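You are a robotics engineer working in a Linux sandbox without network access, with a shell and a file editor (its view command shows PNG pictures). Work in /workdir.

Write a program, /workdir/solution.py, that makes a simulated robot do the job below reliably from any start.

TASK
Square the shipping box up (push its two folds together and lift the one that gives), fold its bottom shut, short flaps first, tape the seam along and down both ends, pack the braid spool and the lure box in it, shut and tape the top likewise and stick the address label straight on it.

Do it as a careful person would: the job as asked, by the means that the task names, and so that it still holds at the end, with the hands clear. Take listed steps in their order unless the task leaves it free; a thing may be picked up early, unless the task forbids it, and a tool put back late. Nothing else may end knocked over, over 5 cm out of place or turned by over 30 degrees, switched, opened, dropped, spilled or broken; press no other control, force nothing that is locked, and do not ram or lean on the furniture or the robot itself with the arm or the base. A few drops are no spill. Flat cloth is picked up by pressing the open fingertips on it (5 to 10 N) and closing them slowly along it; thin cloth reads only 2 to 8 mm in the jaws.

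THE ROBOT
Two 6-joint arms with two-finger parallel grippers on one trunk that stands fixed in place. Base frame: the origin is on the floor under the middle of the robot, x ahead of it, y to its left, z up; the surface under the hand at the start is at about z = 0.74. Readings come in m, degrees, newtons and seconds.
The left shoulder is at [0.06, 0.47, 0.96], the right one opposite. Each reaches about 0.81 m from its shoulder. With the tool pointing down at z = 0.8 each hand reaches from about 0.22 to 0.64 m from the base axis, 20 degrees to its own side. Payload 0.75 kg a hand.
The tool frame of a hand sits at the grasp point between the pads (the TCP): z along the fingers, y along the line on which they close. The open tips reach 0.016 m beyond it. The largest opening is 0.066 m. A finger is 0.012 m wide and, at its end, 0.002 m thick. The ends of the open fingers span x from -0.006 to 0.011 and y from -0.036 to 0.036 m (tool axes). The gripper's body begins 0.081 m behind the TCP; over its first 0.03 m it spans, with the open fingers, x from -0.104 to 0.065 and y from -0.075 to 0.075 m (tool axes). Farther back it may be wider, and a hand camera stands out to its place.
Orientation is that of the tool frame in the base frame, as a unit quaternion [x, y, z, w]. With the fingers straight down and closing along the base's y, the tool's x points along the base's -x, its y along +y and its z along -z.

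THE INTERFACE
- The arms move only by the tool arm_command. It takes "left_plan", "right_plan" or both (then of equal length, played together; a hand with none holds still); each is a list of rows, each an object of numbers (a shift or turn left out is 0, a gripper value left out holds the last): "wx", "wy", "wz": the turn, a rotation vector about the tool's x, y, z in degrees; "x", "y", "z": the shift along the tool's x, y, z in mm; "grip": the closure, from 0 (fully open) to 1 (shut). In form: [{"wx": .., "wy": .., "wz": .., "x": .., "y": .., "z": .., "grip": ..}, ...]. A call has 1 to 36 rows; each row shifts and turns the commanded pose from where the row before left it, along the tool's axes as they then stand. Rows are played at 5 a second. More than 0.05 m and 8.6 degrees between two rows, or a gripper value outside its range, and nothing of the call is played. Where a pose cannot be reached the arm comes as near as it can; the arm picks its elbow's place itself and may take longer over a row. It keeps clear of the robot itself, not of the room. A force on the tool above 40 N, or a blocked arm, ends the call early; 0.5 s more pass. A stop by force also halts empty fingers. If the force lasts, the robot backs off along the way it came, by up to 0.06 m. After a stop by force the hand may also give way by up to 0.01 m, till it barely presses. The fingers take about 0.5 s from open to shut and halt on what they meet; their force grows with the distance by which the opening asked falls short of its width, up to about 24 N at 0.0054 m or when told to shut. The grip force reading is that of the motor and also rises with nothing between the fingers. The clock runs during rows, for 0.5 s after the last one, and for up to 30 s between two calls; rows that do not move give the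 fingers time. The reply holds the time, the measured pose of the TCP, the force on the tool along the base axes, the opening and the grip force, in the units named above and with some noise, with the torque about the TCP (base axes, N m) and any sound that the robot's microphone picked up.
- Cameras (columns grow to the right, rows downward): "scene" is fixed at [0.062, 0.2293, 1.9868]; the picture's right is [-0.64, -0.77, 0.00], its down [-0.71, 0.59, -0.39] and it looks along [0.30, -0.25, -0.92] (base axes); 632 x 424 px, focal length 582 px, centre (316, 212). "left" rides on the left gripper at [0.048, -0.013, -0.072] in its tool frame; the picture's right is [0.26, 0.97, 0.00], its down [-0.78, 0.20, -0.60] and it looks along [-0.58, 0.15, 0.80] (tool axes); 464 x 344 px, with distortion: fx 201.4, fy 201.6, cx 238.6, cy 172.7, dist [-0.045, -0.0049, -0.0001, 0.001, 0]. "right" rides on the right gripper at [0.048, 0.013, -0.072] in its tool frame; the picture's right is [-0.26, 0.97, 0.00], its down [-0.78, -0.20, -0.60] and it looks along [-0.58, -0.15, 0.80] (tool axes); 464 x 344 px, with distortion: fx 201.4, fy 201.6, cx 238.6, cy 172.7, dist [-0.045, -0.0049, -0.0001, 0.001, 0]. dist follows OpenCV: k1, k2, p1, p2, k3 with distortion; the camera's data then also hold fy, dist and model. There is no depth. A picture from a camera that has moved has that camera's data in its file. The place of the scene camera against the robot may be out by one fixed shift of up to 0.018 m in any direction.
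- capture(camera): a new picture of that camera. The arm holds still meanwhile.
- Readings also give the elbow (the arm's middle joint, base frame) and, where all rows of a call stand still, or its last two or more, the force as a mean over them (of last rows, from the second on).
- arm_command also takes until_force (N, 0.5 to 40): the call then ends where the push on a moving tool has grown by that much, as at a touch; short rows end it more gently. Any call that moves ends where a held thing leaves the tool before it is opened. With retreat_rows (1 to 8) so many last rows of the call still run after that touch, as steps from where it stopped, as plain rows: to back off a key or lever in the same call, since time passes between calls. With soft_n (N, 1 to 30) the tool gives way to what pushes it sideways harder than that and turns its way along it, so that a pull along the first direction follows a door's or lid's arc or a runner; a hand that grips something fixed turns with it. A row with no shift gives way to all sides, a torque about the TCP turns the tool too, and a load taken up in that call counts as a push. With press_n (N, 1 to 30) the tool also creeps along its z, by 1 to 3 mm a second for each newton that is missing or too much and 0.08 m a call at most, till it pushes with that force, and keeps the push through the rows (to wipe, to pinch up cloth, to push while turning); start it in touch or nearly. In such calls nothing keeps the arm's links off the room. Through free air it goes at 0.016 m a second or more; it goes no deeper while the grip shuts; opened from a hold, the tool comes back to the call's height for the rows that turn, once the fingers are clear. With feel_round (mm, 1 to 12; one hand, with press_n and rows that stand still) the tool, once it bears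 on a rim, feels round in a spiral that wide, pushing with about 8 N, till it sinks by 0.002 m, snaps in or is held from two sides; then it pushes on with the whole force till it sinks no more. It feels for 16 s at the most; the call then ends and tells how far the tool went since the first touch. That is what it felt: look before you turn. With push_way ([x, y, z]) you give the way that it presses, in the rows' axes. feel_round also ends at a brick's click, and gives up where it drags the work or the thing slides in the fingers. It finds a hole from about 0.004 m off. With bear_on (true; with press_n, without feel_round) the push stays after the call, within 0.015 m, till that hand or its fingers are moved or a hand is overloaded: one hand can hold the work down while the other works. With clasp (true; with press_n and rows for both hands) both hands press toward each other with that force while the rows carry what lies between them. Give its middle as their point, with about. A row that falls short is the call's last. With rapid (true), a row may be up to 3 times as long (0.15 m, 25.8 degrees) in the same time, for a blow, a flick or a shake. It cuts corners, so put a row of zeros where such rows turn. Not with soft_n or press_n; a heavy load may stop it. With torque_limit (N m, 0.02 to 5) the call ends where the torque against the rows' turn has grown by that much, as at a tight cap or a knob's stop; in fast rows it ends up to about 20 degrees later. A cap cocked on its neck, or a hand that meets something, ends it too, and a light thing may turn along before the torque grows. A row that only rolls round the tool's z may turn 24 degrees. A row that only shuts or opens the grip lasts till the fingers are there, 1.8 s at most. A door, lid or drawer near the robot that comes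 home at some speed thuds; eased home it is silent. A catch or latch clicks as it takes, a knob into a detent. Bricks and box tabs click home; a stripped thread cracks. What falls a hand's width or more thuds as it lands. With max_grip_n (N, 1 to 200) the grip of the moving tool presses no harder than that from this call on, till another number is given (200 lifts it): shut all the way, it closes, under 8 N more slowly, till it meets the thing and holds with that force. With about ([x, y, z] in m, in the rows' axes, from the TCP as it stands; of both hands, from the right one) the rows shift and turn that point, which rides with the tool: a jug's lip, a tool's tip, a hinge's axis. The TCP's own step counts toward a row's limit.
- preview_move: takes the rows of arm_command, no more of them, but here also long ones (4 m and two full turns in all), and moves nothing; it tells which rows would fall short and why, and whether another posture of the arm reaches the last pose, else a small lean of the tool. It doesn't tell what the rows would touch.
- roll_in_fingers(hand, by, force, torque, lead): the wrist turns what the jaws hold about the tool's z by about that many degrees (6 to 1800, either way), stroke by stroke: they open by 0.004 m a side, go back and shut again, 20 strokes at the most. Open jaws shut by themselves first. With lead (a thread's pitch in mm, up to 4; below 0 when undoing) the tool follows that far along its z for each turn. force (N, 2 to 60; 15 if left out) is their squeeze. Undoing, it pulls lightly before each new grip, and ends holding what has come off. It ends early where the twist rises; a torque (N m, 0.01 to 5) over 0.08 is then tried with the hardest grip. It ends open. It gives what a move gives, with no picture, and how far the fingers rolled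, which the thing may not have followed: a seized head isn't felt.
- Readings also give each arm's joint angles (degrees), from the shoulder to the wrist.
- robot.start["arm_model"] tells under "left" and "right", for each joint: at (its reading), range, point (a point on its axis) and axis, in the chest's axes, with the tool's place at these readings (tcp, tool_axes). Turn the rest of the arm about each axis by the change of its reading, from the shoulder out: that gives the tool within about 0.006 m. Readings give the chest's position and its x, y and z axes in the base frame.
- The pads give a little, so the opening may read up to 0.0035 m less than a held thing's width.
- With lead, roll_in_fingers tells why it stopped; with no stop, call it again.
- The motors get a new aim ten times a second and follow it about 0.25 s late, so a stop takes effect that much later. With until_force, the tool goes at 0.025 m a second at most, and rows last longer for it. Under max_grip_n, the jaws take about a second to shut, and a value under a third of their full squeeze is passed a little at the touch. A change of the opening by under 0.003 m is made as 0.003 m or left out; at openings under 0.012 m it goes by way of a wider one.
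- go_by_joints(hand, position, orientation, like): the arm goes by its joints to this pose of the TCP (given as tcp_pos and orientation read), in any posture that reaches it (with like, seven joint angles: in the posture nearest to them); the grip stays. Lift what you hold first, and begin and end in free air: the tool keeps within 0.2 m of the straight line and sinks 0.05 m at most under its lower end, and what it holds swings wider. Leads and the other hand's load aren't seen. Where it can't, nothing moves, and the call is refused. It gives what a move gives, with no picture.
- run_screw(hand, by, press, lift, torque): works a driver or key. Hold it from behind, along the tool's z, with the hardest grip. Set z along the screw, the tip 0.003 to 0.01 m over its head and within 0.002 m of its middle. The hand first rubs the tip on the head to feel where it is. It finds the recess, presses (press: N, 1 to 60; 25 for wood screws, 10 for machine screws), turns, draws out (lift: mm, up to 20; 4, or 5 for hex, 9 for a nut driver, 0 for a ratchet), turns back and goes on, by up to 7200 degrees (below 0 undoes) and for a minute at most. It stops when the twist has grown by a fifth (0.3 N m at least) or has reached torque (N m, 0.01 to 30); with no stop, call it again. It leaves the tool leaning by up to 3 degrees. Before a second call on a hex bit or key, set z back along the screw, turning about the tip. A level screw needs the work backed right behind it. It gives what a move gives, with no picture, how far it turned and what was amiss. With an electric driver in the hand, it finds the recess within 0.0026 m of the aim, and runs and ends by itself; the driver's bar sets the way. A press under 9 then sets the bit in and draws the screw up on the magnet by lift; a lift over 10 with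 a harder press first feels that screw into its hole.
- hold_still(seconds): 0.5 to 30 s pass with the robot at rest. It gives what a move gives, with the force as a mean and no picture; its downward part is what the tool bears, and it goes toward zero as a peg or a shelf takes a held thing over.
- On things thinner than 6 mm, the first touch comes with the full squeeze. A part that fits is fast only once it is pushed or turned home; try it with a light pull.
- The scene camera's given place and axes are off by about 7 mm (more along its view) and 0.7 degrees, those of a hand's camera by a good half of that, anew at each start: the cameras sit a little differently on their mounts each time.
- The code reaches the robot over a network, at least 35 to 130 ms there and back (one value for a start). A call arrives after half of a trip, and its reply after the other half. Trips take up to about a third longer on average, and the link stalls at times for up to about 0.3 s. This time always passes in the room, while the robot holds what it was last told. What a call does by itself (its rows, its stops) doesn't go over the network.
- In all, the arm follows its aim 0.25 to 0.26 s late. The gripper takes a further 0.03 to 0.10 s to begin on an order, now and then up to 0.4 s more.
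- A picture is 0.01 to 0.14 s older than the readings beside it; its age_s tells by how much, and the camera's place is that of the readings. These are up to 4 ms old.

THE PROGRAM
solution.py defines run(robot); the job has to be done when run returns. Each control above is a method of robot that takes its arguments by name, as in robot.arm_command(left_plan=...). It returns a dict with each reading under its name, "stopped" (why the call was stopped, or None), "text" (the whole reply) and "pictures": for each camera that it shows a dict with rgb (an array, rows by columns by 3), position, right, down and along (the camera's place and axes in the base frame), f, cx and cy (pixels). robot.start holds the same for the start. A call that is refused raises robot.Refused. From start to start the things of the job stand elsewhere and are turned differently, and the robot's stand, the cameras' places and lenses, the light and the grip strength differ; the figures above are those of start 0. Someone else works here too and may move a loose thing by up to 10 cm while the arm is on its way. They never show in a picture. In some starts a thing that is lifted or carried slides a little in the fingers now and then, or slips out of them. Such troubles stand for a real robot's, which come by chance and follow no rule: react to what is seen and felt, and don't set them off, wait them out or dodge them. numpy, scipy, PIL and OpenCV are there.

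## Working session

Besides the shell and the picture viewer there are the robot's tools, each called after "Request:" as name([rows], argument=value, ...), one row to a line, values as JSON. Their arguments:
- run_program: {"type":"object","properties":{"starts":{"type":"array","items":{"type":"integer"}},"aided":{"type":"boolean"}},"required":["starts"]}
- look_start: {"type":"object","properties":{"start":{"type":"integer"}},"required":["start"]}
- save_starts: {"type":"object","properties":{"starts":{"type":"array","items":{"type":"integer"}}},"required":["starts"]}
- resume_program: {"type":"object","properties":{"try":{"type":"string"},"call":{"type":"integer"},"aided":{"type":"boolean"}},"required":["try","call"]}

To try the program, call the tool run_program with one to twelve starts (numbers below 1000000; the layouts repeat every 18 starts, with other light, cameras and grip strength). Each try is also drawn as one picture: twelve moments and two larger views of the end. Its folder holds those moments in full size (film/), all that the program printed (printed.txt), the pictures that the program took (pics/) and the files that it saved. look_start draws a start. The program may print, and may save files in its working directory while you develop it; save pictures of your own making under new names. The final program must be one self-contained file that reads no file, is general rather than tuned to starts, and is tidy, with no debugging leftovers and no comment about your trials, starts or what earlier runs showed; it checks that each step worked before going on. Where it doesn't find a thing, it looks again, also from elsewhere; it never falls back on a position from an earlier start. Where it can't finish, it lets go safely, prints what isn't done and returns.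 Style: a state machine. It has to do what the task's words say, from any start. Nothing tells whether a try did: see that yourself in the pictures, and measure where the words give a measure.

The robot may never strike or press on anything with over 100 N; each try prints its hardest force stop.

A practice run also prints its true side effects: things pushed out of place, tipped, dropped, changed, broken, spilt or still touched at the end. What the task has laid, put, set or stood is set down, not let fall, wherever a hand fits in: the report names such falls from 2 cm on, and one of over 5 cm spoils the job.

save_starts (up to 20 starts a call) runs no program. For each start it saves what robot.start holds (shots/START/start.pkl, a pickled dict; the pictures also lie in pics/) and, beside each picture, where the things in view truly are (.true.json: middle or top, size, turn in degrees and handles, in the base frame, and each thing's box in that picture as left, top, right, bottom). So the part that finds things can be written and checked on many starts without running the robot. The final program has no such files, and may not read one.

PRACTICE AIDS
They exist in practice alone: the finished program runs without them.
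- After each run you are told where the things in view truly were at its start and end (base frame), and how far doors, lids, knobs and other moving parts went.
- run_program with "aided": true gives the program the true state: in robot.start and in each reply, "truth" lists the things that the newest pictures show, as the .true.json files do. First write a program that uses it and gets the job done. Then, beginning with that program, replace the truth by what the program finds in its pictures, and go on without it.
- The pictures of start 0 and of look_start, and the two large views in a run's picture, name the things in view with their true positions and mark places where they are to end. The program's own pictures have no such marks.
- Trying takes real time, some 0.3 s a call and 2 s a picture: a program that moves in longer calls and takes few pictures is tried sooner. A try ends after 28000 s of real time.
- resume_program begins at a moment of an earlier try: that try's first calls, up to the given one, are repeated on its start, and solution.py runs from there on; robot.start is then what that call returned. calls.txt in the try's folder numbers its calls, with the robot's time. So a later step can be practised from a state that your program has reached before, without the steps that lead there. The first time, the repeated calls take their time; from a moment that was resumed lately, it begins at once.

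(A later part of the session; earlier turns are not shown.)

```bash
cd /workdir; cat dev/P2 dev/R dev/S; cat dev/mk.py; cat dev/wrap*.py 2>/dev/null | head -150; ls dev
```

```text
#!/bin/bash
# P2 try start fromstate nlines
f=$(ls -d /workdir/runs/$(printf %03d $1)_start$2)/log.txt
awk "/^== $3/{f=1} f" $f | grep -v "cap \|fit \|thing" | sed 's/ [-0-9?]* [-0-9?]* [-0-9?]* [-0-9?]*\]/]/; s/w6[0-9.]* g[01]//g; s/ t[0-9]* |/|/; s/ up 0.00//; s/\[[-0? ]*\]//; s/ end 0 at call.*//' | cut -c1-160 | head -${4:-40}
#!/bin/bash
# R try start lo hi : calls lo..hi, compact
d=$(printf "/workdir/runs/%03d_start%s" $1 $2)
awk -v lo=$3 -v hi=$4 '/^#/{n=substr($1,2)+0} n>=lo&&n<=hi' $d/log.txt | grep -v ' cap \|  fit ' | sed -E 's/ t[0-9]+ \|/ |/; s/ g[0-9]+//g; s/ up -?[01].0[0-9]//; s/ +!! None//; s/ w6[0-9.]*//g; s/ yaw / y/; s/GUN.*de -?[0-9]+ //; s/ ERR.*//; s/ at call.*//' | { [ -n "$F" ] && cat || sed -E 's/ F [-0-9]* [-0-9]* [-0-9]*//g'; } | sed -E ':a;N;$!ba;s/\n \[.heard: ([a-z, ]*).\]/ <\1>/g' | cut -c1-${C:-150}
#!/usr/bin/env python3
# S try : one summary per start
import sys,glob,re,itertools
for d in sorted(glob.glob(f'/workdir/runs/{int(sys.argv[1]):03d}_start*'),key=lambda d:int(d.split('start')[1])):
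    if len(sys.argv)>2 and d.split('start')[1] not in sys.argv[2:]: continue
    L=open(d+'/log.txt').read().split('\n'); out=[]; n=''
    for l in L:
        if l.startswith('#'): n=l.split()[0]
        if l.startswith('=='): w=l.split(); out.append(''.join(x[:2].title() for x in w[1].split('_'))+w[6])
        m=re.search(r'SING. -?\d+|LIM. -([3-9]|\d\d)',l)
        if m: out.append('('+m[0].replace(' ','')+')')
        if '!!' in l:
            if 'heard' in l:
                h=set(re.findall(r'[a-z]+',l.split('heard')[1]))-{'rip','snap'}
                if h: out.append('('+n+','.join(h)+')')
            if 'None' not in l or 'reach' in l: out.append('('+n+l[7:75]+')')
        if 'TAPE' in l: out.append('(T'+','.join(l.split()[2:])[:-3]+')')
        if 'TROUBLE' in l: out.append('('+l.strip()[:60]+')')
    print(d.split('start')[1]+':',' '.join(k for k,_ in itertools.groupby(out)),n,'|',open(d+'/printed.txt').read().strip()[-200:].replace('\n',' '))
import sys,glob,pickle
# mk.py [final] [stop=state[:end]] [from=try:start:state[:end[:nth]]] [as=state]
src=''.join(open(f).read() for f in sorted(glob.glob('/workdir/src/[a-z]_*.py')))
A=dict((a.split('=')+[''])[:2] for a in sys.argv[1:])
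if 'final' not in A:
    st=(A.get('stop','')+':0').split(':'); res=None
    if 'from' in A:
        t,s,state,*more=A['from'].split(':'); d=glob.glob(f'/workdir/runs/{int(t):03d}_start{s}')[0]; H=pickle.load(open(d+'/hist.pkl','rb'))
        ns=[n for n,(k,p) in H.items() if k==state and pickle.loads(p)[2]['end']==int((more+[0])[0])]; n=ns[int(more[1]) if len(more)>1 else 0]
        res=(n,H[n][1],A.get('as')); print(d.split('/')[-1],n)
    src+=open('/workdir/dev/wrap.py').read()+f'\nSTOP={(st[0],int(st[1]))!r}\nRESUME={res!r}\n'
    if 'x' in A: src+=open('/workdir/dev/'+A['x']).read()
compile(src,'s','exec'); open('/workdir/solution.py','w').write(src)

# ======== development wrapper
import pickle,time
np.set_printoptions(suppress=True,linewidth=200)
LOG=open('log.txt','w')
def log(*a): print(*a,file=LOG,flush=True)
class D: n=0; truth=[]; job=None; hist={}; pics=[]; cpu=0
def mm(v): return ' '.join(str(int(round(x*1000))) for x in v)
def thing(name): return next((t for t in D.truth or [] if t['name']==name),None)
def true_box():
    T=D.truth or []
    W={t['name'].split()[2]:t for t in T if t['name'].startswith('shipping box') and t['name'].endswith('wall') and 'axis' in t}
    F={t['name'].split()[2]+t['name'].split()[3][0]:t for t in T if t['name'].startswith('shipping box') and t['name'].endswith('flap')}
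    if not W or not F: return None
    k,w=next(iter(W.items())); x=-unit(w['axis']); al=w['now'] if k!='back' else 180-w['now']; fl=np.full(8,np.nan); out=[]
    for name,t in F.items():
        ax=unit(t['axis']); ax=unit(ax-x*(ax@x)); side=name[:-1]; s=1 if name[-1]=='b' else -1; tdir=ax*s
        fl[(0 if s>0 else 4)+('front','left','back','right').index(side)]=t['now']
        y={'front':tdir,'back':-tdir,'left':rot(x,-(180-al))@tdir,'right':rot(x,al)@tdir}[side]
        B=np.column_stack([x,y,np.cross(x,y)]); d=V(0,-cosd(al),sind(al))*0.17; n=V(0,sind(al),cosd(al))*0.002
        m={'front':V(0,0,-.002),'back':d+V(0,0,0.002),'left':V(0,.12,0)+d/2+n,'right':V(0,-.12,0)+d/2-n}[side]
        out.append((V(*t['pivot'])-B@(m-d/2+V(-s*(0.051 if side in('front','back') else 0.047),0,0)),B))
    u,_,vt=np.linalg.svd(sum(o[1] for o in out))
    b=Box(np.mean([o[0] for o in out],0),u@vt,al,fl)
    return Box(b.middle,b.axes@rot(Z,180),180-al,fl[[4,7,6,5,0,3,2,1]]) if b.axes[2,0]>0.5 else b
def fl(b): return ' '.join('?' if np.isnan(v) else f'{v:.0f}' for v in b.flaps)
def boxline(b): return f"{mm(b.middle)} yaw {heading(b.axes[:,1]):.0f} up {b.axes[2,0]:.2f} c{b.corner:.0f} [{fl(b)}]"
def true_gun(tool,shift=0):
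    t=thing('red tape gun')
    if not t: return None
    P,R=tool; c=V(*t['centre'])+shift; h=V(*t['handles'][0])+shift; gy=-R[:,1]; d=c-h; gx=unit(d-gy*(d@gy)); gz=np.cross(gx,gy)
    de=math.degrees(math.atan2(d@gy,d@gx))-10.4; G=rot(gz,de)@np.column_stack([gx,gy,gz])
    return c+G@V(-0.05,-0.017,0),G,math.degrees(math.atan2(gx@R[:,0],gx@R[:,2])),de
_call=Body.call; D.was=''
def call(self,name,**kw):
    r=_call(self,name,**kw); D.n+=1
    if 'truth' in r: D.truth=r['truth']
    if name=='capture': log(f"#{D.n} cap {kw['camera']}"); return r
    hands=[h for h in HANDS if h+'_plan' in kw or kw.get('hand')==h]
    o=f"#{D.n} t{r['t']:.0f}"
    for h in hands: o+=f" |{h[0]} {mm(self.pose(h)[0])} e {mm(self.lag(h))} F {' '.join(f'{v:.0f}' for v in r[h+'_ft_force'])} w{self.opening(h)*1000:.1f} g{r[h+'_grip_force']:.0f}"
    if 'right' in hands and 0.015<self.opening('right')<0.03 and thing('red tape gun'):
        tool=self.pose('right'); g=true_gun(tool,getattr(D.job,'dev_shift',0)); o+=f" GUN {mm(tool[1].T@(g[0]-tool[0]))} psi {g[2]:.0f} de {g[3]:.0f}"
        b=true_box()
        if b and g[0][2]>0.9:
            m=b.middle+0.051*Z+getattr(D.job,'dev_shift',0); S=rot(Z,wrap(heading(b.axes[:,1])+35,180)-35); gx=S.T@g[1][:,0]
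            o+=f" Q {mm(S.T@(g[0]+g[1]@V(0.19,-0.033,0.003)-m))} tilt {math.degrees(math.atan2(gx[0],-gx[2])):.0f} off {math.degrees(math.asin(gx[1])):.0f}"
    for h,(a,b) in D.worst.items():
        if a<8: o+=f" SING{h[0]} {a:.0f}"
        if b<3: o+=f" LIM{h[0]} {b:.0f}"
    D.worst={}
    b=true_box(); now=boxline(b) if b else ''
    if D.job and D.job.state in('pick_item','place_item','pick_label','lay_label','press_label','make_room','turn_over'):
        for k in (['address label'] if 'label' in D.job.state else ['braid spool','lure box']):
            t=thing(k); v=t and f" {k[:1].upper()} {mm(t['centre'])} y{t['yaw']:.0f} t{t['tilt']:.0f}"
            if v and v!=D.__dict__.get(k): o+=v; setattr(D,k,v)
    if now!=D.was: o+=' || '+now
    D.was=now; log(o)
    extra=[l for l in r['text'].split('\n') if not l.startswith(('t:','left_','right_','chest','left joints','right joints','stops so far','stopped in'))]
    if extra or r['stopped']: log('    !!',str(r['stopped'])[:150],str(extra)[:260])
    return r
Body.call=call
_aim=Arm.aim; D.worst={}
def aim(self,pose):
    r=_aim(self,pose); a,b=D.worst.get(self.hand,(99,99)); D.worst[self.hand]=min(a,self.q[4]),min(b,margin(self.hand,pose)); return r
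Arm.aim=aim
_take=Eyes.take
def take(self,*cams):
    ps=_take(self,*cams)
    for p in ps: pickle.dump((p.camera,np.clip(p.rgb,0,255).astype('u1'),p.f,p.centre,p.pose,getattr(p,'tool',None),p.screens,D.truth),open(f'p{D.n-len(ps)+1+ps.index(p):04d}.pkl','wb'))
    return ps
Eyes.take=take
_fit=Shape.fit
def fit(self,pictures,values,spread,*a,**k):
    r=_fit(self,pictures,values,spread,*a,**k); log(f"      fit {self.colour} share {r[1]:.2f}"); return r
Shape.fit=fit
_see=Job.see_box
def see(self,*a,**k):
    b=_see(self,*a,**k); t=true_box()
    if t and not hasattr(self,'dev_shift'): self.dev_shift=(b.middle-t.middle)*V(1,1,0)
    log('      seen',boxline(b),*(('ERR',mm(b.middle-t.middle),turn_of(b.axes@t.axes.T).round(1),f'c{b.corner-t.corner:.0f}') if t else ())); return b
Job.see_box=see
_roller=Job.see_roller
def roller(self,*a):
    r=_roller(self,*a); log('      roller',mm(r),'held',mm(self.held[0]),round(math.degrees(math.acos(self.held[1][2,0]))),'aside',round(self.aside*1000)); return r
Job.see_roller=roller
_tfit=Thing.refit
def tfit(self,*a):
    r=_tfit(self,*a); log('      thing',mm(r[0][0]),round(heading(r[0][1][:,0]))); return r
Thing.refit=tfit
_ts=tape_shown
def tape_shown(p,rim,a,d):
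    r=_ts(p,rim,a,d)
    if not r: log('      TAPE missing',round(a*1000),round(d*1000),r)
    return r
_step=Job.step
def step(self,state):
    robot=self.body.robot; last=self.body.last; self.body.robot=None; self.body.last=None
    D.hist[D.n]=(state,pickle.dumps(Job.__dict__ and flatten(self))); self.body.robot=robot; self.body.last=last; pickle.dump(D.hist,open('hist.pkl','wb'))
    log(f"== {state} end {self.end} at call {D.n} cpu {time.process_time():.0f}")
    if state==STOP[0] and self.end==STOP[1]: return None
    r=_step(self,state)
    if r=='recover': log('   TROUBLE in',state)
    if state=='survey':
        for k,e in self.eyes.errors.items(): log('   ',k,(e*np.where(np.abs(Eyes.ARM_SPREAD[-len(e):])<0.1,1000,1)).round(1))
    return r
Job.step=step
def flatten(o):
    if type(o).__name__ in('Job','Body','Eyes','Arm','Box','Gun','Item'): return ('@',type(o).__name__,{k:flatten(v) for k,v in o.__dict__.items() if not(isinstance(o,Eyes) and k=='body') and k not in('seen','pictures')})
    if isinstance(o,dict): return {k:flatten(v) for k,v in o.items()}
    return o
def restore(o,into=None):
    if isinstance(o,tuple) and len(o)==3 and isinstance(o[0],str) and o[0]=='@':
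        x=into if into is not None else object.__new__(globals()[o[1]])
        for k,v in o[2].items():
            if k not in('robot','last'): setattr(x,k,restore(v,getattr(x,k,None) if k in('body','eyes') else None))
        return x
    if isinstance(o,dict): return {k:restore(v) for k,v in o.items()}
    return o
def run(robot):
    D.truth=robot.start.get('truth')
    if RESUME:
        D.n=RESUME[0]
        if 'left_tcp_pos' not in robot.start: robot.start=robot.hold_still(seconds=0.5); D.n+=1
    job=D.job=Job(robot)
    if RESUME:
        job.dev_shift=V(-0.006,0.001,0)
        restore(pickle.loads(RESUME[1]),job); job.visits[job.state,job.end+job.packed]-=1; job.state=RESUME[2] or job.state
    try: job.run()
    except Exception as e:
        import traceback; log(traceback.format_exc()); print('EXC',repr(e)[:200])
G
H
L
P
P2
Q
R
S
T
W
b.py
cal1.py
cal2.py
chk.py
crop.py
ct.py
e1.py
e2.py
e3.py
e4.py
e5.py
ed.py
f1.py
f2.py
f3.py
f4.py
f5.py
fitlag.py
fw.py
g1.py
g2.py
g3.py
g4.py
g5.py
gun2.py
hg.py
lab.py
label.py
lay.pkl
layouts.py
lf.py
lib.py
lib0.py
lib1.py
mk.py
mont.py
once.py
pack.py
pick.py
pk.py
plan.py
psi.py
push.py
rect.py
see.py
shares.py
sized.py
src.py
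t.py
t2.py
t3.py
t4.py
t5.py
t6.py
t7.py
tab.py
tp.py
turn.py
util.py
v.py
wh.py
wrap.py
x.py
x1.py
x2.py
x3.py
z.py
```

```bash
cd /workdir; F=1 C=200 dev/R 116 59 303 334; echo ------; C=200 dev/R 116 65 376 424 | grep -v "^#.*|l.*|r" 
```

```text
#303 |l 284 96 1022 e 2 2 0 F 1 1 -4 |r 323 -228 1093 e 1 0 3 F 1 -1 -3
      seen 365 -88 793 y0 c93 [2 1 5 -1 90 90 90 90]
      TAPE missing -60 0 False
#307 |r 299 -519 1081 e -1 1 1 F 4 -1 3 || 363 -83 792 y1 c92 [1 1 1 -1 90 90 ? 90]
== pick_item end 1
#308 |l 363 245 1019 e 2 2 2 F -5 4 -2 || 363 -83 792 y1 c92 [1 1 1 -1 90 ? ? ?]
      thing 340 142 740 -34
      thing 561 104 815 -3
      thing 402 37 740 0
#311 |l 360 129 970 e 1 1 0 F 0 -0 2 || 363 -82 792 y1 c92 [1 1 1 -1 90 90 90 90]
#312 |l 361 129 847 e 1 0 2 F 2 0 3
#313 |l 360 129 844 e 0 0 0 F -1 1 2 L 341 145 757 y-33 t0
      thing 341 141 740 -34
#315 |l 361 128 816 e 1 0 1 F 0 -0 2 L 399 117 757 y-34 t0 || 363 -83 793 y1 c92 [1 1 ? -1 90 90 90 90]
#316 |l 363 128 770 e 3 0 1 F 0 -1 3
#317 |l 363 130 770 e 3 1 0 F -0 0 3 w44.3 L 397 112 757 y-31 t0
#318 |l 363 130 990 e 3 2 0 F -0 -0 -5 w44.3 L 397 112 977 y-31 t0 || 363 -83 792 y1 c92 [1 1 1 -1 90 90 ? 90]
== place_item end 1
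#319 |l 409 -19 993 e 0 1 4 F -9 8 -3 w44.3 L 412 -58 986 y-88 t11 || 363 -82 792 y1 c92 [1 1 1 -1 90 90 90 90]
      seen 365 -89 793 y-0 c93 [2 1 5 -1 90 90 90 90]
#322 |l 408 -109 987 e -1 -1 4 F -3 5 -2 w44.3 LIMl 1 L 410 -148 983 y-89 t14
#323 |l 413 -107 925 e 6 2 11 F -7 12 0 w44.3 LIMl 1 L 412 -140 936 y-94 t34 || 363 -82 792 y1 c92 [1 1 0 -1 90 90 90 90]
#324 |l 409 -106 888 e 3 1 7 F -3 6 1 w44.3 LIMl 0 L 407 -134 905 y-97 t45 || 369 -98 792 y-5 c92 [1 1 -1 -1 90 90 90 90]
#325 |l 409 -113 885 e 1 -2 29 F -5 8 16 w44.0 LIMl 0 L 407 -140 903 y-99 t48 || 369 -98 792 y-5 c92 [6 1 -4 -1 90 90 90 90]
#326 |l 408 -127 886 e -1 -14 56 F -1 -2 26 w44.0 LIMl 0 L 405 -151 907 y-104 t54 || 369 -98 792 y-5 c92 [14 1 -5 -1 90 90 90 90]
#327 |l 407 -136 892 e -2 -23 88 F 5 -7 6 w44.0 LIMl 1 L 403 -157 916 y-110 t60 || 369 -98 793 y-5 c92 [18 1 -3 -1 90 90 90 90]
    !! stopped in row 2 (left hand): the force on the tool passed its limit at 44 N (the readings are from after the stop); the commanded pose is now the mea []
   TROUBLE in place_item
== recover end 1
#328 |l 408 -137 887 e 1 -2 5 F 6 -11 2 w44.0 LIMl 1 || 369 -99 794 y-5 c92 [4 1 -2 -1 90 90 90 90]
#329 |l 409 -137 882 e 1 -1 10 F 4 -6 1 w44.0 LIMl 1 || 369 -101 795 y-5 c92 [4 1 -2 -1 90 90 90 90]
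#330 |l 406 -135 885 e 0 -2 9 F 10 -16 -1 LIMl 2 || 369 -99 793 y-5 c92 [4 1 -1 -1 90 90 90 90]
#331 |l 395 -104 1035 e 2 0 14 F 5 -8 0 LIMl 0 || 369 -99 792 y-5 c92 [4 1 -1 -1 90 90 90 90]
#332 |l 395 -104 1041 e 0 0 6 F -1 1 -1 LIMl -0
#333 |r 299 -519 1082 e -1 -1 0 F 5 0 3
== place_box end 1
#334 |l 286 93 1023 e -1 -2 1 F 4 -6 1 |r 327 -225 1088 e 0 2 -2 F -4 -5 -4 LIMl 0
------
#376 |l 350 -110 777 e -1 1 -1 w51.0 B 352 -115 767 y29 t0
#377 |l 349 -110 776 e -2 1 -2 B 353 -115 766 y29 t4 L 421 -89 765 y-88 t0
#378 |l 352 -110 890 e 1 1 -5
#379 |l 353 -78 981 e 2 2 -3 || 367 -90 792 y-1 c92 [0 1 1 -1 90 90 90 90]
== shut_end end 1
      seen 365 -88 793 y-0 c91 [2 0 1 0 90 90 90 90]
== fold_short_flaps end 1
== shut_end end 1
      seen 393 -111 793 y-35 c90 [2 2 2 10 90 90 90 90]
== fold_short_flaps end 1
      seen 393 -111 793 y-35 c90 [2 2 2 10 90 90 90 90]
#398 || 397 -109 792 y-36 c92 [1 131 1 143 90 90 90 90]
      seen 397 -108 793 y-35 c91 [1 85 2 10 90 90 90 90]
== fold_short_flaps end 1
      seen 397 -108 793 y-36 c91 [1 85 2 10 90 90 90 90]
#408 t856
      seen 400 -105 793 y-36 c90 [1 85 2 10 90 90 90 90]
== fold_short_flaps end 1
      seen 400 -105 793 y-36 c90 [1 85 2 10 90 90 90 90]
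#418 t902
      seen 403 -101 793 y-37 c90 [1 85 2 11 90 90 90 90]
== fold_short_flaps end 1
```

```bash
cd /workdir; awk -v lo=419 -v hi=436 '/^#/{n=substr($1,2)+0} n>=lo&&n<=hi' runs/116_start54/log.txt | cut -c1-210; echo ...; awk -v lo=518 -v hi=545 '/^#/{n=substr($1,2)+0} n>=lo&&n<=hi' runs/116_start54/log.txt | grep -v cap | cut -c1-210
```

```text
#419 cap scene
      fit card share 0.89
      seen 391 -112 793 yaw -33 up -1.00 c92 [90 90 90 90 90 90 90 90] ERR -8 0 1 [-0. -0. -1.] c-0
== fetch_gun end 1 at call 419 cpu 43
#420 t834 |r 498 -472 1032 e -2 -2 2 F -7 -1 -3 w65.8 g0 || 399 -112 792 yaw -32 up -1.00 c92 [89 90 90 90 90 ? ? 90]
#421 cap right
#422 cap scene
      fit red share 0.66
      thing 363 -518 769 9
#423 t838 |r 367 -518 858 e -1 -1 1 F 6 -0 -1 w65.8 g0 || 399 -112 792 yaw -32 up -1.00 c92 [89 90 90 90 ? ? ? ?]
#424 cap right
      fit red share 0.80
      thing 362 -519 769 9
#425 t839 |r 364 -519 818 e -2 0 1 F 1 -0 2 w65.8 g0 || 399 -112 792 yaw -32 up -1.00 c92 [89 90 90 90 ? ? 90 ?]
#426 t840 |r 367 -519 817 e 1 0 0 F -5 2 0 w65.8 g0
#427 t842 |r 365 -519 767 e -1 -1 0 F 1 0 2 w65.8 g0
#428 t846 |r 364 -520 765 e -2 -1 -2 F 1 1 2 w22.1 g10 GUN -2 0 -4 psi 90 de 1
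#429 t848 |r 385 -514 840 e -67 -9 -77 F 0 1 0 w0.0 g1 || 399 -112 792 yaw -32 up -1.00 c92 [86 90 87 90 ? ? 90 ?]
    !! stopped in row 8 (right hand): the held thing left the tool; the commanded pose is now the measured one []
   TROUBLE in fetch_gun
== recover end 1 at call 429 cpu 44
#430 t851 |l 391 -90 1014 e -1 -1 27 F -0 -1 -4 w65.6 g0 |r 387 -513 994 e 2 1 4 F 0 0 -4 w0.0 g1 || 399 -112 792 yaw -32 up -1.00 c92 [53 89 53 89 ? ? 90 ?]
#431 t852 |l 391 -90 1014 e 1 0 0 F 1 -2 -2 w65.6 g0
#432 t852 |r 387 -513 995 e 0 0 1 F -1 -0 -4 w0.0 g1
== return_gun end 1 at call 432 cpu 44
#433 t854 |l 391 -90 1061 e 0 0 -3 F -0 1 -4 w65.6 g0
#434 t858 |l 300 420 1051 e 0 0 1 F 5 -2 2 w65.6 g0 || 399 -112 792 yaw -32 up -1.00 c92 [? 89 53 ? ? ? 90 ?]
== check_gun end 1 at call 434 cpu 44
#435 t860 |r 365 -518 866 e 1 -1 -1 F 0 0 3 w66.0 g0
#436 cap right
      fit red share 0.66
      thing 367 -514 769 5
== check_tape end 1 at call 436 cpu 44
...
#518 t980 |r 128 76 928 e 1 0 -7 F -1 -0 -8 w23.1 g25 GUN 15 5 -1 psi 42 de -6 Q -188 3 -65 tilt 52 off -1
#519 t983 |r 164 51 1019 e 0 1 -6 F -1 11 -4 w23.0 g25 GUN 15 4 1 psi 40 de -5 Q -209 7 -15 tilt 30 off 1 || 398 -112 792 yaw -32 up -1.00 c92 [90 90 90 90 ? ? ? ?]
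#520 t986 |r 196 31 1110 e 0 4 -5 F -1 1 -8 w22.3 g25 GUN 16 3 2 psi 41 de -3 Q -234 10 63 tilt 12 off 1
    !! None ['heard: snap']
== return_gun end 1 at call 520 cpu 51
#521 t988 |l 403 -34 894 e 3 2 -4 F -1 -0 -4 w65.6 g0 || 398 -111 792 yaw -32 up -1.00 c92 [90 90 90 90 ? ? ? ?]
#522 t993 |l 301 420 1051 e 1 0 1 F 5 -1 2 w65.6 g0
#523 t996 |r 234 -234 1109 e 2 4 1 F 2 4 -1 w21.9 g25 GUN 14 1 2 psi 40 de -2 Q -107 -190 66 tilt -2 off 2
#524 t998 |r 402 -347 1152 e 3 -1 -3 F -5 -0 -8 w21.9 g24 GUN 13 -2 2 psi 41 de -1 Q 100 -199 109 tilt -1 off 1
#525 t1005 |r 400 -509 1072 e 4 15 2 F -7 1 -7 w21.8 g24 GUN 15 1 6 psi 38 de 1 Q 318 -224 82 tilt 23 off 35 || 398 -110 792 yaw -32 up -1.00 c92 [? 90 90 ? ? ? ? ?]
#526 t1006 |r 396 -523 1068 e 0 1 -2 F -7 2 -8 w21.8 g24 GUN 15 1 6 psi 39 de 0 Q 347 -281 71 tilt 31 off 24
      fit red share 0.53
      roller 345 -281 64 held 14 -1 7 42 aside -200
#528 t1008 |r 428 -510 960 e -5 -3 28 F -3 0 -0 w0.0 g20 || 397 -110 792 yaw -32 up -1.00 c92 [? 90 90 ? ? ? ? ?]
    !! stopped in row 5 (right hand): the held thing left the tool; the commanded pose is now the measured one ['heard: thud']
   TROUBLE in return_gun
== recover end 1 at call 528 cpu 51
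#529 t1011 |r 428 -510 1116 e 1 -1 7 F -7 -0 -4 w0.0 g20 || 
#530 t1012 |l 301 421 1050 e 0 1 0 F 5 -1 2 w65.6 g0
#531 t1013 |r 429 -510 1116 e 0 0 -1 F -7 1 -4 w0.0 g19
== return_gun end 1 at call 531 cpu 51
#532 t1014 |l 302 422 1099 e 1 1 -2 F -5 1 -4 w65.6 g0
#533 t1015 |l 301 420 1050 e 1 0 0 F 4 -1 3 w65.6 g0
== check_gun end 1 at call 533 cpu 51
#534 t1018 |r 365 -516 867 e 1 1 0 F 1 1 3 w66.0 g0 || 397 -110 792 yaw -32 up -1.00 c92 [90 90 90 ? ? ? ? ?]
      fit red share 0.00
      thing 360 -518 769 9
== fetch_gun end 1 at call 535 cpu 51
#536 t1022 |r 470 -380 1030 e 0 0 0 F -7 -2 -2 w66.0 g0 LIMr -4 || 397 -110 792 yaw -32 up -1.00 c92 [90 90 90 90 ? ? ? ?]
      fit red share 0.16
      thing 321 -302 769 -21
== fetch_gun end 1 at call 538 cpu 55
#539 t1026 |r 500 -470 1030 e 0 0 0 F -7 0 -3 w66.0 g0 LIMr -1 || 397 -110 792 yaw -32 up -1.00 c92 [90 90 90 ? ? ? ? ?]
      fit red share 0.18
      thing 325 -279 769 -2
== fetch_gun end 1 at call 541 cpu 58
#542 t1031 |r 470 -570 1029 e 0 0 -1 F 9 -1 1 w66.0 g0 || 
      fit red share 0.20
      thing 226 -275 769 178
== fetch_gun end 1 at call 544 cpu 61
#545 t1037 |r 470 -379 1029 e 0 1 -1 F 4 2 1 w66.0 g0 LIMr -4 || 397 -110 792 yaw -32 up -1.00 c92 [90 90 90 90 ? ? ? ?]
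```

```bash
cd /workdir; for s in 54 56 42; do echo $s; grep -o "^#[0-9]* \|GUN [-0-9]* [-0-9]* [-0-9]* psi [0-9]*" runs/116_start$s/log.txt | awk '/^#/{n=$1;next}{k=$2" "$3" "$4; if($4!=p||($2-q)^2>4){printf "%s %s,%s,%s/%s  ", n,$2,$3,$4,$6;p=$4;q=$2}}'; echo; done; cat src/b_see.py
```

```text
54
#198 -3,0,-3/90  #199 11,0,-4/41  #200 12,0,-3/41  #202 9,1,-3/41  #203 9,1,-2/41  #213 11,1,-1/41  #214 10,1,-2/41  #217 11,1,0/41  #221 10,1,-1/41  #231 10,3,-2/40  #234 11,4,-3/40  #236 12,5,-4/40  #239 12,5,-5/41  #245 11,4,-4/42  #247 12,5,-5/42  #249 12,4,-4/41  #253 12,4,-3/41  #255 12,4,-4/41  #262 14,4,-2/41  #263 14,4,0/41  #268 14,1,-1/41  #269 14,0,0/41  #272 15,-1,-1/41  #273 15,-1,0/41  #274 1,0,1/90  #428 -2,0,-4/90  #458 12,-1,-5/42  #459 12,-1,-6/42  #461 9,1,0/39  #470 11,-1,1/40  #476 12,1,2/41  #480 12,0,1/41  #481 12,1,2/40  #482 12,1,1/41  #492 13,3,0/42  #495 13,4,-1/42  #498 14,5,-2/42  #506 13,4,-1/42  #508 13,4,-2/41  #510 14,4,-1/41  #519 15,4,1/40  #520 16,3,2/41  #524 13,-2,2/41  #525 15,1,6/38  
56
#197 -11,0,-1/90  #198 5,1,-4/41  #201 4,-2,-5/40  #202 10,-4,-5/40  #205 11,-5,-7/40  #210 10,-3,-6/40  #217 10,-4,-5/41  #221 9,-4,-4/41  #233 7,-2,-3/41  #237 6,-2,-2/41  #243 6,-2,-1/42  #245 6,-2,-2/43  #247 7,-2,-1/43  #251 7,-3,-2/42  #253 7,-2,-1/42  #255 7,-2,-2/43  #257 8,-1,-1/43  #259 8,-2,-2/44  #263 7,-2,-3/41  #267 12,-3,-3/41  #268 9,2,-1/41  #269 10,2,0/41  #274 -5,0,2/90  #300 -7,-1,-4/90  #301 8,2,-4/42  #303 9,2,-5/42  #305 13,-4,-7/43  #313 13,-3,-6/42  #314 13,-3,-7/42  #315 13,-3,-6/42  #320 13,-4,-5/42  #336 13,-4,-4/43  #339 11,-2,-3/43  #353 9,-1,-4/53  #360 10,0,-5/55  #371 10,-1,-4/51  #374 14,-1,-4/44  #375 17,-2,-5/44  #376 14,2,-3/44  #377 14,2,-2/44  #382 -1,0,-3/90  #536 -7,0,-5/90  #537 9,2,-4/43  #538 9,1,-5/42  #540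 10,-4,-6/43  #541 13,-4,-7/43  #547 14,-4,-8/43  #549 13,-3,-7/43  #555 14,-4,-6/43  #563 14,-4,-5/43  #572 11,-3,-5/42  #574 11,-2,-4/43  #578 10,-2,-3/43  #579 9,-2,-4/46  #586 9,-1,-5/51  #594 9,0,-6/55  #600 9,0,-5/58  #601 9,0,-6/58  #604 8,0,-7/61  #606 7,1,-6/59  #611 13,-1,-5/46  #612 16,-3,-6/46  #613 14,2,-3/44  #616 14,1,-2/44  #617 14,1,-3/44  #619 -1,0,-4/90  
42
#205 -9,0,-4/90  #206 8,1,-5/41  #207 8,1,-6/42  #210 10,-5,-7/42  #221 10,-4,-6/42  #224 11,-5,-5/42  #230 11,-5,-4/42  #238 10,-5,-3/42  #241 10,-6,-2/43  #243 10,-5,-1/43  #244 10,-6,0/43  #245 10,-5,1/43  #246 10,-4,0/43  #248 10,-4,1/43  #250 10,-4,0/43  #256 10,-4,1/44  #258 10,-4,0/44  #263 8,-7,-1/44  #264 8,-7,-3/45  #267 9,-4,-4/44  #268 12,-3,-4/44  #275 -6,0,-2/90  #432 -9,0,-2/90  #433 6,1,-3/40  #434 6,1,-4/40  #436 5,-1,-3/41  #437 9,-5,-5/40  #440 9,-5,-6/40  #443 8,-4,-5/40  #447 9,-4,-4/40  #455 10,-5,-3/40  #465 9,-5,-2/41  #467 9,-5,-1/41  #470 8,-5,0/41  #471 8,-5,1/41  #472 8,-4,2/41  #483 8,-4,1/42  #485 7,-4,2/42  #487 8,-4,1/42  #491 8,-5,2/41  #492 8,-6,1/41  #493 7,-7,-1/41  #496 9,-4,-2/41  #497 11,-3,-3/41  #498 9,0,-2/40  #501 9,1,-1/41  #502 8,1,-2/40  #504 -6,1,1/90  


# ------------------------------------------------------------------------------------ vision

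class Picture:
    """An undistorted, white-balanced picture with its camera's pose and maps of its colours."""

    def __init__(self, camera, data, tint=None):
        self.camera, self.f, self.centre = camera, float(data['f']), V(data['cx'], data['cy'])
        rgb = np.asarray(data['rgb'])
        if data.get('dist') is not None:
            def lens(fy):
                return np.array([[self.f, 0, data['cx']], [0, fy, data['cy']], [0, 0, 1]])
            rgb = cv2.undistort(rgb, lens(data.get('fy', self.f)), np.array(data['dist'], float), None, lens(self.f))
        self.size = V(rgb.shape[1], rgb.shape[0])
        u, _, vt = np.linalg.svd(np.column_stack([data['right'], data['down'], data['along']]))
        self.pose = np.array(data['position'], float), u @ vt
        smooth = cv2.GaussianBlur(rgb.astype('f4'), (0, 0), 0.7)
        self.tint = self.grey_tint(smooth) if tint is None else tint
        self.rgb = smooth * self.tint
        self.screens, self.maps = None, {}

    @staticmethod
    def grey_tint(rgb):
        pixels = rgb[::2, ::2].reshape(-1, 3)
        pixels = pixels[(pixels.min(1) > 50) & (pixels.max(1) < 245)]
        casts, cast = np.log(pixels[:, [0, 2]] / pixels[:, [1]]), np.zeros(2)
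        for radius in (0.22, 0.12, 0.06):
            near = np.linalg.norm(casts - cast, axis=1) < radius
            if near.any():
                cast = np.median(casts[near], 0)
        return np.exp(-V(cast[0], 0, cast[1])).astype('f4')

    def colour(self, name):
        """How much each pixel is of a colour, from 0 to 1."""
        if name not in self.maps:
            r, g, b = cv2.split(self.rgb)
            warm, red = (r - b) / (r + b + 14), (r - g) / (r + g + 14)
            self.maps[name] = np.clip({
                'warm': lambda: warm,
                'card': lambda: warm / 0.2 * (r > g),
                'orange': lambda: np.minimum((red - 0.08) / 0.1, (g - b) / (np.abs(r - b) + 10) * 8 - 0.5),
                'tape': lambda: np.minimum((warm - 0.27) / 0.2, (g - b) / (np.abs(r - b) + 10) * 8 - 1),
                'red': lambda: np.minimum(red / 0.25, 2 - (g - b) / (np.abs(r - b) + 10) * 7),
                'white': lambda: np.minimum(np.minimum(b, r) / 200, 1.15 - warm / 0.18),
            }[name](), 0, 1).astype('f4')
        return self.maps[name]

    def sample(self, image, pixels):
        flat = np.nan_to_num(pixels).reshape(-1, 2).astype('f4')
        flat = np.pad(flat, ((0, -len(flat) % 1024), (0, 0))).reshape(-1, 1024, 2)
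        if not len(flat):
            return np.zeros(pixels.shape[:-1] + image.shape[2:])
        values = cv2.remap(image, flat, None, cv2.INTER_LINEAR, borderMode=cv2.BORDER_REPLICATE)
        return values.reshape(-1, *image.shape[2:])[:pixels.size // 2].reshape(pixels.shape[:-1] + image.shape[2:])

    def depth(self, points):
        return (points - self.pose[0]) @ self.pose[1][:, 2]

    def project(self, points):
        local = (points - self.pose[0]) @ self.pose[1]
        return self.centre + self.f * local[..., :2] / np.maximum(local[..., 2:], 1e-3)

    def inside(self, pixels):
        return ((pixels > 4) & (pixels < self.size - 5)).all(-1)

    def hits(self, pixels, solids):
        """The depth of the nearest block behind each pixel, inf where there is none."""
        middles, axes, halves = solids
        rays = np.column_stack([(pixels - self.centre) / self.f, np.ones(len(pixels))]) @ self.pose[1].T
        start = np.einsum('bi,bij->bj', self.pose[0] - middles, axes)[:, None]
        way = rays @ axes
        way = np.where(np.abs(way) < 1e-9, 1e-9, way)
        t0, t1 = (-halves[:, None] - start) / way, (halves[:, None] - start) / way
        near, far = np.minimum(t0, t1).max(2), np.maximum(t0, t1).min(2)
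        return np.where((near <= far) & (far > 0), near, np.inf).min(0)

    def shows(self, points):
        """Which points lie in the picture and are not hidden by the robot."""
        pixels, depth = self.project(points), self.depth(points)
        return self.inside(pixels) & (depth > 0.03) & (self.hits(pixels, self.screens) > depth - 0.002)

    def hidden(self):
        """A map of the pixels that the robot covers."""
        if 'hidden' not in self.maps:
            columns, rows = np.meshgrid(np.arange(3, self.size[0], 6), np.arange(3, self.size[1], 6))
            covered = np.isfinite(self.hits(np.column_stack([columns.ravel(), rows.ravel()]), self.screens))
            self.maps['hidden'] = cv2.resize(covered.reshape(rows.shape).astype('f4'), self.rgb.shape[1::-1])
        return self.maps['hidden']

    def edges(self, colour, pixels, normals, reach):
        """Where the colour ends along each normal, and whether it ends there clearly."""
        offsets = np.arange(-reach - 3, reach + 3.1, 0.5)
        values = self.sample(self.colour(colour), pixels[:, None] + offsets[:, None] * normals[:, None])
        total = np.cumsum(np.pad(values, ((0, 0), (1, 0))), 1)
        drop = (2 * total[:, 6:-6] - total[:, :-12] - total[:, 12:]) / 6
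        offsets = offsets[5:-6] + 0.25
        rows = np.arange(len(pixels))
        best = np.clip(np.argmax(drop - 0.25 * (offsets / reach) ** 2, 1), 1, len(offsets) - 2)
        before, peak, after = (drop[rows, best + k] for k in (-1, 0, 1))
        fine = np.clip(0.5 * (before - after) / np.minimum(before - 2 * peak + after, -1e-6), -1, 1)
        return pixels + (offsets[best] + 0.5 * fine)[:, None] * normals, peak > 0.3


class Shape:
    """A thing of one colour. `build` makes its blocks from a vector of values; of the blocks
    named in `discs` only the ellipse in their x-y plane counts."""

    def __init__(self, colour, build, discs=(), pitch=0.012):
        self.colour, self.build, self.discs, self.pitch = colour, build, discs, pitch

    def edge_points(self, solids):
        """Points on all edges: the block of each, its place in that block and the edge's direction."""
        ids, places, ways = [], [], []
        for i, half in enumerate(solids[2]):
            if i in self.discs:
                angles = np.linspace(0, 2 * math.pi, 32, endpoint=False)
                ring = np.column_stack([np.cos(angles), np.sin(angles), 0 * angles])
                found = [(ring * half, np.cross(Z, ring))]
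            else:
                found = []
                for axis, s1, s2 in itertools.product(np.flatnonzero(half > 0.005), (-1, 1), (-1, 1)):
                    t = np.linspace(-1, 1, int(2 * half[axis] / self.pitch) + 3)[1:-1]
                    place = np.roll(np.column_stack([t, 0 * t + s1, 0 * t + s2]), axis, 1)
                    found.append((place * half, np.tile(np.eye(3)[axis], (len(t), 1))))
            for place, way in found:
                ids += [i] * len(place)
                places.append(place)
                ways.append(way)
        return np.array(ids), np.vstack(places), np.vstack(ways)

    @staticmethod
    def points(solids, ids, places):
        return solids[0][ids] + np.einsum('nij,nj->ni', solids[1][ids], places)

    def outline(self, picture, values, whole=False):
        """The points of the outline that a picture shows (or all), with their pixels and outward normals."""
        solids = self.build(values)
        ids, places, ways = self.edge_points(solids)
        points = self.points(solids, ids, places)
        keep = picture.depth(points) > 0.05 if whole else picture.shows(points)
        ids, places, ways = ids[keep], places[keep], ways[keep]
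        pixels = picture.project(self.points(solids, ids, places))
        along = picture.project(self.points(solids, ids, places + 1e-4 * ways)) - pixels
        normals = along[:, ::-1] * V(1, -1) / (np.linalg.norm(along, axis=1, keepdims=True) + 1e-12)
        round_ = np.isin(ids, self.discs)
        inward = picture.project(self.points(solids, ids, places * 0.9)) - pixels
        flat = tuple(np.delete(column, self.discs, 0) for column in solids)

        def free(distance):
            if not len(flat[0]):
                return np.ones(len(ids), bool)
            return np.isinf(picture.hits(pixels + distance * normals, flat))
        ahead, behind = free(0.05), free(-0.05)
        normals[np.where(round_, (inward * normals).sum(1) > 0, behind)] *= -1
        keep = free(2) & free(5) & (round_ | ((ahead != behind) & ~free(-2) & ~free(-4)))
        return ids[keep], places[keep], pixels[keep], normals[keep]

    def fit(self, pictures, values, spread, reaches=(12, 6, 3, 3), adjust=None, extra=None, also=()):
        """Fits the values to the pictures, each held near its guess by its spread (0 fixes it).

        `adjust` sets the pictures' poses from the values, `extra` adds residuals in pixels, and
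        `also` names shapes of other colours that share the values.
        Gives the values, the share of the outline that lies on an edge, and the values' spreads.
        """
        guess, spread = np.array(values, float), np.array(spread, float)
        free, z = np.flatnonzero(spread), np.zeros(np.count_nonzero(spread))

        def unpack(z):
            x = guess.copy()
            x[free] += z * spread[free]
            if adjust:
                adjust(x)
            return x

        def residuals(z):
            x = unpack(z)
            solids = {shape: shape.build(x) for shape in (self, *also)}
            parts = [((picture.project(self.points(solids[shape], ids, places)) - found) * normals).sum(1)
                     for shape, picture, ids, places, found, normals in matches]
            return np.concatenate(parts + ([extra(x)] if extra else []))

        for reach in reaches:
            x, matches, total = unpack(z), [], 0
            for shape, picture in itertools.product((self, *also), pictures):
                ids, places, pixels, normals = shape.outline(picture, x)
                found, clear = picture.edges(shape.colour, pixels, normals, reach)
                matches.append((shape, picture, ids[clear], places[clear], found[clear], normals[clear]))
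                total += len(ids)
            r = residuals(z)
            J = np.column_stack([(residuals(z + 1e-3 * e) - r) / 1e-3 for e in np.eye(len(z))])
            z0 = z
            for _ in range(5):
                now = r + J @ (z - z0)
                weights = 1 / (1 + (now / (reach / 4)) ** 2) / (0.6 + reach / 8) ** 2
                information = J.T @ (J * weights[:, None]) + np.eye(len(z))
                z = z - np.linalg.solve(information, J.T @ (weights * now) + z)
        share = np.count_nonzero(np.abs(residuals(z)) < 1.5) / max(total, 20)
        left = np.zeros(len(guess))
        left[free] = spread[free] * np.sqrt(np.diag(np.linalg.inv(information)))
        return unpack(z), share, left

    def evidence(self, pictures, values):
        """How well the colour ends at the outline, summed along it."""
        total = 0
        for picture in pictures:
            _, _, pixels, normals = self.outline(picture, values)
            inner, outer = (picture.sample(picture.colour(self.colour), pixels + k * normals) for k in (-4, 4))
            total += (inner - outer - 0.35).sum()
        return total

    def search(self, pictures, values, shift, yaw, step=0.008):
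        """Tries the thing at places and turns round a guess (values 0, 1 and 3), and gives the best
        one with the contrast across its outline."""
        values = np.array(values, float)
        grid = np.arange(-shift, shift + 1e-6, step)
        moves = np.array([(dx, dy, 0) for dx in grid for dy in grid])
        best = -1, values
        for turned in np.arange(-yaw, yaw + 1e-6, 5):
            x = values.copy()
            x[3] += turned
            score, count = np.zeros(len(moves)), np.zeros(len(moves))
            for picture in pictures:
                ids, places, _, normals = self.outline(picture, x, whole=True)
                some = slice(None, None, len(ids) // 60 + 1)
                points = self.points(self.build(x), ids[some], places[some]) + moves[:, None]
                pixels = picture.project(points)
                across = normals[some] * (0.75 * step * picture.f / np.maximum(picture.depth(points), 0.05))[..., None]
                seen = picture.inside(pixels) & (picture.sample(picture.hidden(), pixels) < 0.5)
                colour = picture.colour(self.colour)
                drop = picture.sample(colour, pixels - across) - picture.sample(colour, pixels + across)
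                score += (drop * seen).sum(1)
                count += seen.sum(1)
            score /= np.maximum(count, 0.7 * count.max() + 10)
            if score.max() > best[0]:
                x[:2] += moves[score.argmax(), :2]
                best = score.max(), x
        return best[1], best[0]


class Thing:
    """A rigid thing, given as parts of one colour each: (colour, blocks, which of them are discs)."""

    def __init__(self, *parts):
        self.parts = parts

    @staticmethod
    def pose(base, x):
        return base[0] + base[1] @ x[:3], base[1] @ turn(Z * x[3]) @ turn((x[4], x[5], 0))

    def shapes(self, base):
        return [Shape(colour, lambda x, slabs=slabs: blocks(slabs, *self.pose(base, x)), discs, 0.006)
                for colour, slabs, discs in self.parts]

    def fit(self, pictures, pose, spread, reaches=(24, 12, 6, 3, 3)):
        """The pose that fits the pictures, and the share of the outline that bears it out."""
        first, *others = self.shapes(pose)
        x, share, _ = first.fit(pictures, np.zeros(6), spread, reaches, also=others)
        return self.pose(pose, x), share

    def refit(self, pictures, pose):
        return self.fit(pictures, pose, (0.01, 0.01, 0, 5, 0, 0))

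    def find(self, pictures, middle, shift, yaw):
        """Seeks the thing as it lies, round a place and within so many degrees."""
        origin = np.zeros(3), np.eye(3)
        x, contrast = self.shapes(origin)[0].search(pictures, np.r_[middle, 0, 0, 0], shift, yaw,
                                                    0.008 if yaw else 0.005)
        pose, share = self.refit(pictures, self.pose(origin, x))
        return pose, share * min(contrast / 0.35, 1)


def prism(middle, radius, half_height, n):
    """Blocks that together make a cylinder."""
    return [(middle, rot(Z, angle), V(radius * cosd(60 / n), radius * sind(90 / n), half_height))
            for angle in np.arange(n) * 180 / n]


def disc(middle, radius):
    return middle, np.eye(3), V(radius, radius, 0)


# The tape gun's frame sits in its handle where that is gripped: x to the nose, z up as it lies.
ROLLER, NOSE = V(0.19, -0.034, 0.003), V(0.195, 0, -0.029)
GUN = Thing(('red', [slab(-0.107, 0.021, -0.011, 0.011, -0.014, 0.014), disc(V(0.082, 0.027, 0.027), 0.036)], (1,)),
            ('tape', prism(V(0.082, 0.027, 0.003), 0.053, 0.024, 12) + prism(ROLLER, 0.014, 0.024, 4)
             + [(V(0.1525, 0.006, 0.003), rot(Z, -60.7), V(0.056, 0.0005, 0.024))], ()))
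LURE = Thing(('orange', [slab(-0.065, 0.065, -0.0225, 0.0225, 0, 0.035)], ()))
SPOOL = Thing(('white', [disc(0.04 * Z, 0.022)], (0,)))
LABEL = Thing(('white', [slab(-0.057, 0.057, -0.038, 0.038, -0.0001, 0.0001)], ()))

# Each thing is sought round a place, within a distance and a turn, and hands keep clear of its bulk.
REGION = {GUN: (V(0.43, -0.49, 0.769), 0.22, 50), LURE: (V(0.38, 0.16, TABLE), 0.25, 90),
          SPOOL: (V(0.38, 0.16, TABLE), 0.25, 0), LABEL: (V(0.57, 0.15, 0.815), 0.2, 40)}
BULK = {GUN: [block for _, slabs, _ in GUN.parts for block in slabs], LURE: LURE.parts[0][1],
        SPOOL: [slab(-0.028, 0.028, -0.028, 0.028, 0, 0.04)],
        LABEL: [slab(-0.057, 0, -0.038, 0.038, -0.03, 0), slab(-0.034, 0.085, -0.06, 0.06, -0.075, 0)]}


def obstacles(pictures, *things):
    """Groups of blocks round those of the things that the pictures show."""
    found = {thing: thing.find(pictures, *REGION[thing]) for thing in things}
    return [blocks(BULK[thing], *pose) for thing, (pose, share) in found.items() if share > 0.4]


FLAT = np.eye(3)
STANDING = np.column_stack([-Z, X, -Y])
FRONT, FAR, BACK, NEAR = range(4)


class Box:
    """The shipping box: the middle of its walls, its axes, its corner angle and its flaps' angles.

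    The first four flaps are those of the end that is worked on. Its x runs from that end to the
    other, its y along the front wall, its z toward the back wall.
    """

    def __init__(self, middle, axes, corner=90.0, flaps=np.zeros(8)):
        self.middle, self.axes, self.corner, self.flaps = np.array(middle, float), axes, corner, np.array(flaps, float)

    def values(self):
        return np.r_[self.middle, 0, 0, 0, self.corner, self.flaps]

    def changed(self, x):
        box = Box(x[:3], turn((x[4], x[5], 0)) @ rot(Z, x[3]) @ self.axes, x[6], x[7:15])
        box.middle[2] += self.axes[2] @ (box.side() - self.side()) / 2
        return box

    def opened(self, corner):
        """The box with another corner angle and its front wall where it is."""
        box = self.moved(self.middle, corner=corner)
        box.middle += self.on_front(0, 0) - box.on_front(0, 0)
        return box

    def moved(self, middle, axes=None, corner=None):
        return Box(middle, self.axes if axes is None else axes, corner or self.corner, self.flaps)

    def toward(self, other, part):
        middle, axes = blend((self.middle, self.axes), (other.middle, other.axes), part)
        return self.moved(middle, axes, self.corner + (other.corner - self.corner) * part)

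    def way_to(self, other, shift=0.012, angle=3.0):
        n = max(steps_between((self.middle, self.axes), (other.middle, other.axes), shift, angle),
                math.ceil(abs(other.corner - self.corner) / angle))
        return [self.toward(other, k / n) for k in range(1, n + 1)]

    def near(self, other, shift, angle):
        return steps_between((self.middle, self.axes), (other.middle, other.axes), shift, angle) == 1

    def shape(self):
        return Shape('card', lambda x: self.changed(x).panels())

    def side(self):
        """From the front wall to the back wall, in the box's axes."""
        return 0.17 * V(0, -cosd(self.corner), sind(self.corner))

    def panels(self):
        a, d = V(0, -0.12, 0) - self.side() / 2, V(0, 0.12, 0) - self.side() / 2
        ring, slabs = [a, d, -a, -d, a], []
        for wall in range(4):
            length = (0.24, 0.17)[wall % 2]
            along = (ring[wall + 1] - ring[wall]) / length
            inward = V(0, -along[2], along[1])
            middle = (ring[wall] + ring[wall + 1]) / 2 - 0.002 * inward
            slabs.append((middle, np.array([X, along, inward]).T, (0.0505, length / 2, 0.002)))
            for end, up in ((0, -X), (4, X)):
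                c, s = cosd(self.flaps[end + wall]), sind(self.flaps[end + wall])
                out = c * up + s * inward
                slabs.append((middle + (0.051, 0.047)[wall % 2] * up + 0.0425 * out,
                              np.array([out, along, c * inward - s * up]).T, (0.0425, length / 2 - 0.003, 0.002)))
        return blocks(slabs, self.middle, self.axes)

    def yaw(self):
        return heading(self.axes[:, 1])

    def rim(self):
        """Of the standing box: the middle of its upper rim, and axes along the seam, to the front and up."""
        return self.middle + 0.051 * Z, rot(Z, self.yaw())

    def on_front(self, x, y, z=0.0):
        """A point from the middle of the front wall's inner face."""
        return self.middle + self.axes @ (V(x, y, z) - self.side() / 2)

    def on_back(self, x, y, z=0.0):
        """A point from the middle of the back wall's inner face."""
        return self.middle + self.axes @ (V(x, y, z) + self.side() / 2)


def tape_shown(pictures, rim, along, down):
    """Whether a picture shows tape at a place on the seam, or so far down an end of the box."""
    m, S = rim
    points = m + np.array([(along, across, 0.002 - down) for across in (-0.05, -0.008, 0.008, 0.05)]) @ S.T
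    outward = S[:, 0] * np.sign(along) if down else Z
    for picture in pictures:
        ray = picture.pose[0] - points[1]
        if picture.f * (ray @ outward) / (ray @ ray) > 150 and picture.shows(points).all():
            warm = picture.sample(picture.colour('warm'), picture.project(points))
            if warm[1:3].mean() - warm[::3].max() > 0.1 and warm.min() > 0.08:
                return True
    return False


class Eyes:
    """Takes pictures and gives them their true poses."""

    ARM_SPREAD = V(1, 0.5, 0.5, 3, 3, 3, 0.004, 0.004, 0.003, 0.005, 0.005, 0.005, 0.3, 0.3, 0.3)
    SCENE_SPREAD = V(0.012, 0.012, 0.015, 0.7, 0.7, 0.7)
    FINGERTIPS = np.array([(0.0065, -0.033, 0.016), (0.0065, 0.033, 0.016)])

    def __init__(self, body):
        self.body, self.tints = body, {}
        self.errors = {'scene': np.zeros(6), 'left': np.zeros(15), 'right': np.zeros(15)}

    def take(self, *cameras):
        pictures = []
        for camera in cameras:
            picture = Picture(camera, self.body.call('capture', camera=camera)['pictures'][camera],
                              self.tints.get(camera))
            self.tints[camera], picture.given = picture.tint, picture.pose
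            if camera in HANDS:
                p, R = self.body.read_pose(camera)
                picture.q = self.body.read_joints(camera)
                picture.given = R.T @ (picture.pose[0] - p), R.T @ picture.pose[1]
            picture.screens = self.body.outline(camera)
            self.place(picture, self.errors[camera])
            pictures.append(picture)
        return pictures

    @staticmethod
    def place(picture, error):
        """Sets a picture's pose by its camera's errors; for a hand's camera those of its arm come first."""
        p, R = picture.given[0] + error[-6:-3], turn(error[-3:]) @ picture.given[1]
        if picture.camera in HANDS:
            tcp, tool = fk(picture.camera, picture.q + error[:6])[:2]
            picture.tool = tcp + error[6:9], tool
            p, R = picture.tool[0] + tool @ p, tool @ R
        picture.pose = p, R

    def fingertips(self, pictures):
        """The pixels of the two open fingertips, which stay dark in all pictures of a hand's camera."""
        first = pictures[0]
        light = np.percentile([picture.rgb.max(2) for picture in pictures], 80, axis=0)
        pixels = []
        for side, (u, v) in zip((1, -1), first.project(first.tool[0] + self.FINGERTIPS @ first.tool[1].T).astype(int)):
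            window = cv2.resize(light[v - 30:v + 30, u - 30:u + 30], None, fx=4, fy=4)
            rows, columns = np.nonzero(window < 0.5 * (np.percentile(window, 5) + np.percentile(window, 80)))
            tip = np.argmax(side * columns - 1.2 * rows)
            pixels.append((u - 30.4 + columns[tip] / 4, v - 30.4 + rows[tip] / 4))
        return np.array(pixels)

    def calibrate(self, pictures, box):
        """Fits the errors of both arms and all cameras, and the flat box, to pictures of that box."""
        parts = {'scene': slice(15, 21), 'left': slice(21, 36), 'right': slice(36, 51)}
        own = {hand: [picture for picture in pictures if picture.camera == hand] for hand in HANDS}
        tips = {hand: self.fingertips(own[hand]) for hand in HANDS}

        def adjust(x):
            for picture in pictures:
                self.place(picture, x[parts[picture.camera]])

        def tip_residuals(_):
            views = [own[hand][0] for hand in HANDS]
            return np.tile([view.project(view.tool[0] + self.FINGERTIPS @ view.tool[1].T) - tips[view.camera]
                            for view in views], 6).ravel()

        spread = np.r_[0.02, 0.02, 0, 3, np.zeros(11), self.SCENE_SPREAD, self.ARM_SPREAD, self.ARM_SPREAD]
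        x, share, _ = box.shape().fit(pictures, np.r_[box.values(), np.zeros(36)], spread, (32, 24, 16, 8, 4, 3, 3),
                                      adjust, tip_residuals)
        self.errors = {camera: x[part] for camera, part in parts.items()}
        for hand, arm in self.body.arms.items():
            arm.zero, arm.base = self.errors[hand][:6], self.errors[hand][6:9]
        return box.changed(x), share
```

```bash
cd /workdir; grep -l "held thing left" runs/*/printed.txt | while read f; do echo "$(echo $f | cut -d/ -f2): $(grep -o "Trouble in [a-z_]*: stopped in row [0-9]* ([a-z]* hand): the held" $f | awk '{print $3}' | tr '\n' ' ')"; done | tail -40; echo; for t in 104 105 106 107 108 109 110 111 112 116; do ls -d runs/${t}_* 2>/dev/null | sed 's/.*start//' | tr '\n' ' '; echo "<- $t"; done
```

```text
099_start26: pick_item: 
100_start43: fetch_gun: fetch_gun: 
110_start45: pick_item: 
111_start42: fetch_gun: 
111_start54: fetch_gun: 
116_start54: fetch_gun: return_gun: 
116_start65: pick_item: 

43 <- 104
43 <- 105
43 <- 106
43 <- 107
43 <- 108
0 1 11 13 16 2 3 4 5 6 8 9 <- 109
36 37 40 41 45 46 47 48 51 62 <- 110
38 39 42 49 50 52 53 54 58 61 65 66 <- 111
65 <- 112
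39 42 49 54 55 56 59 65 <- 116
```

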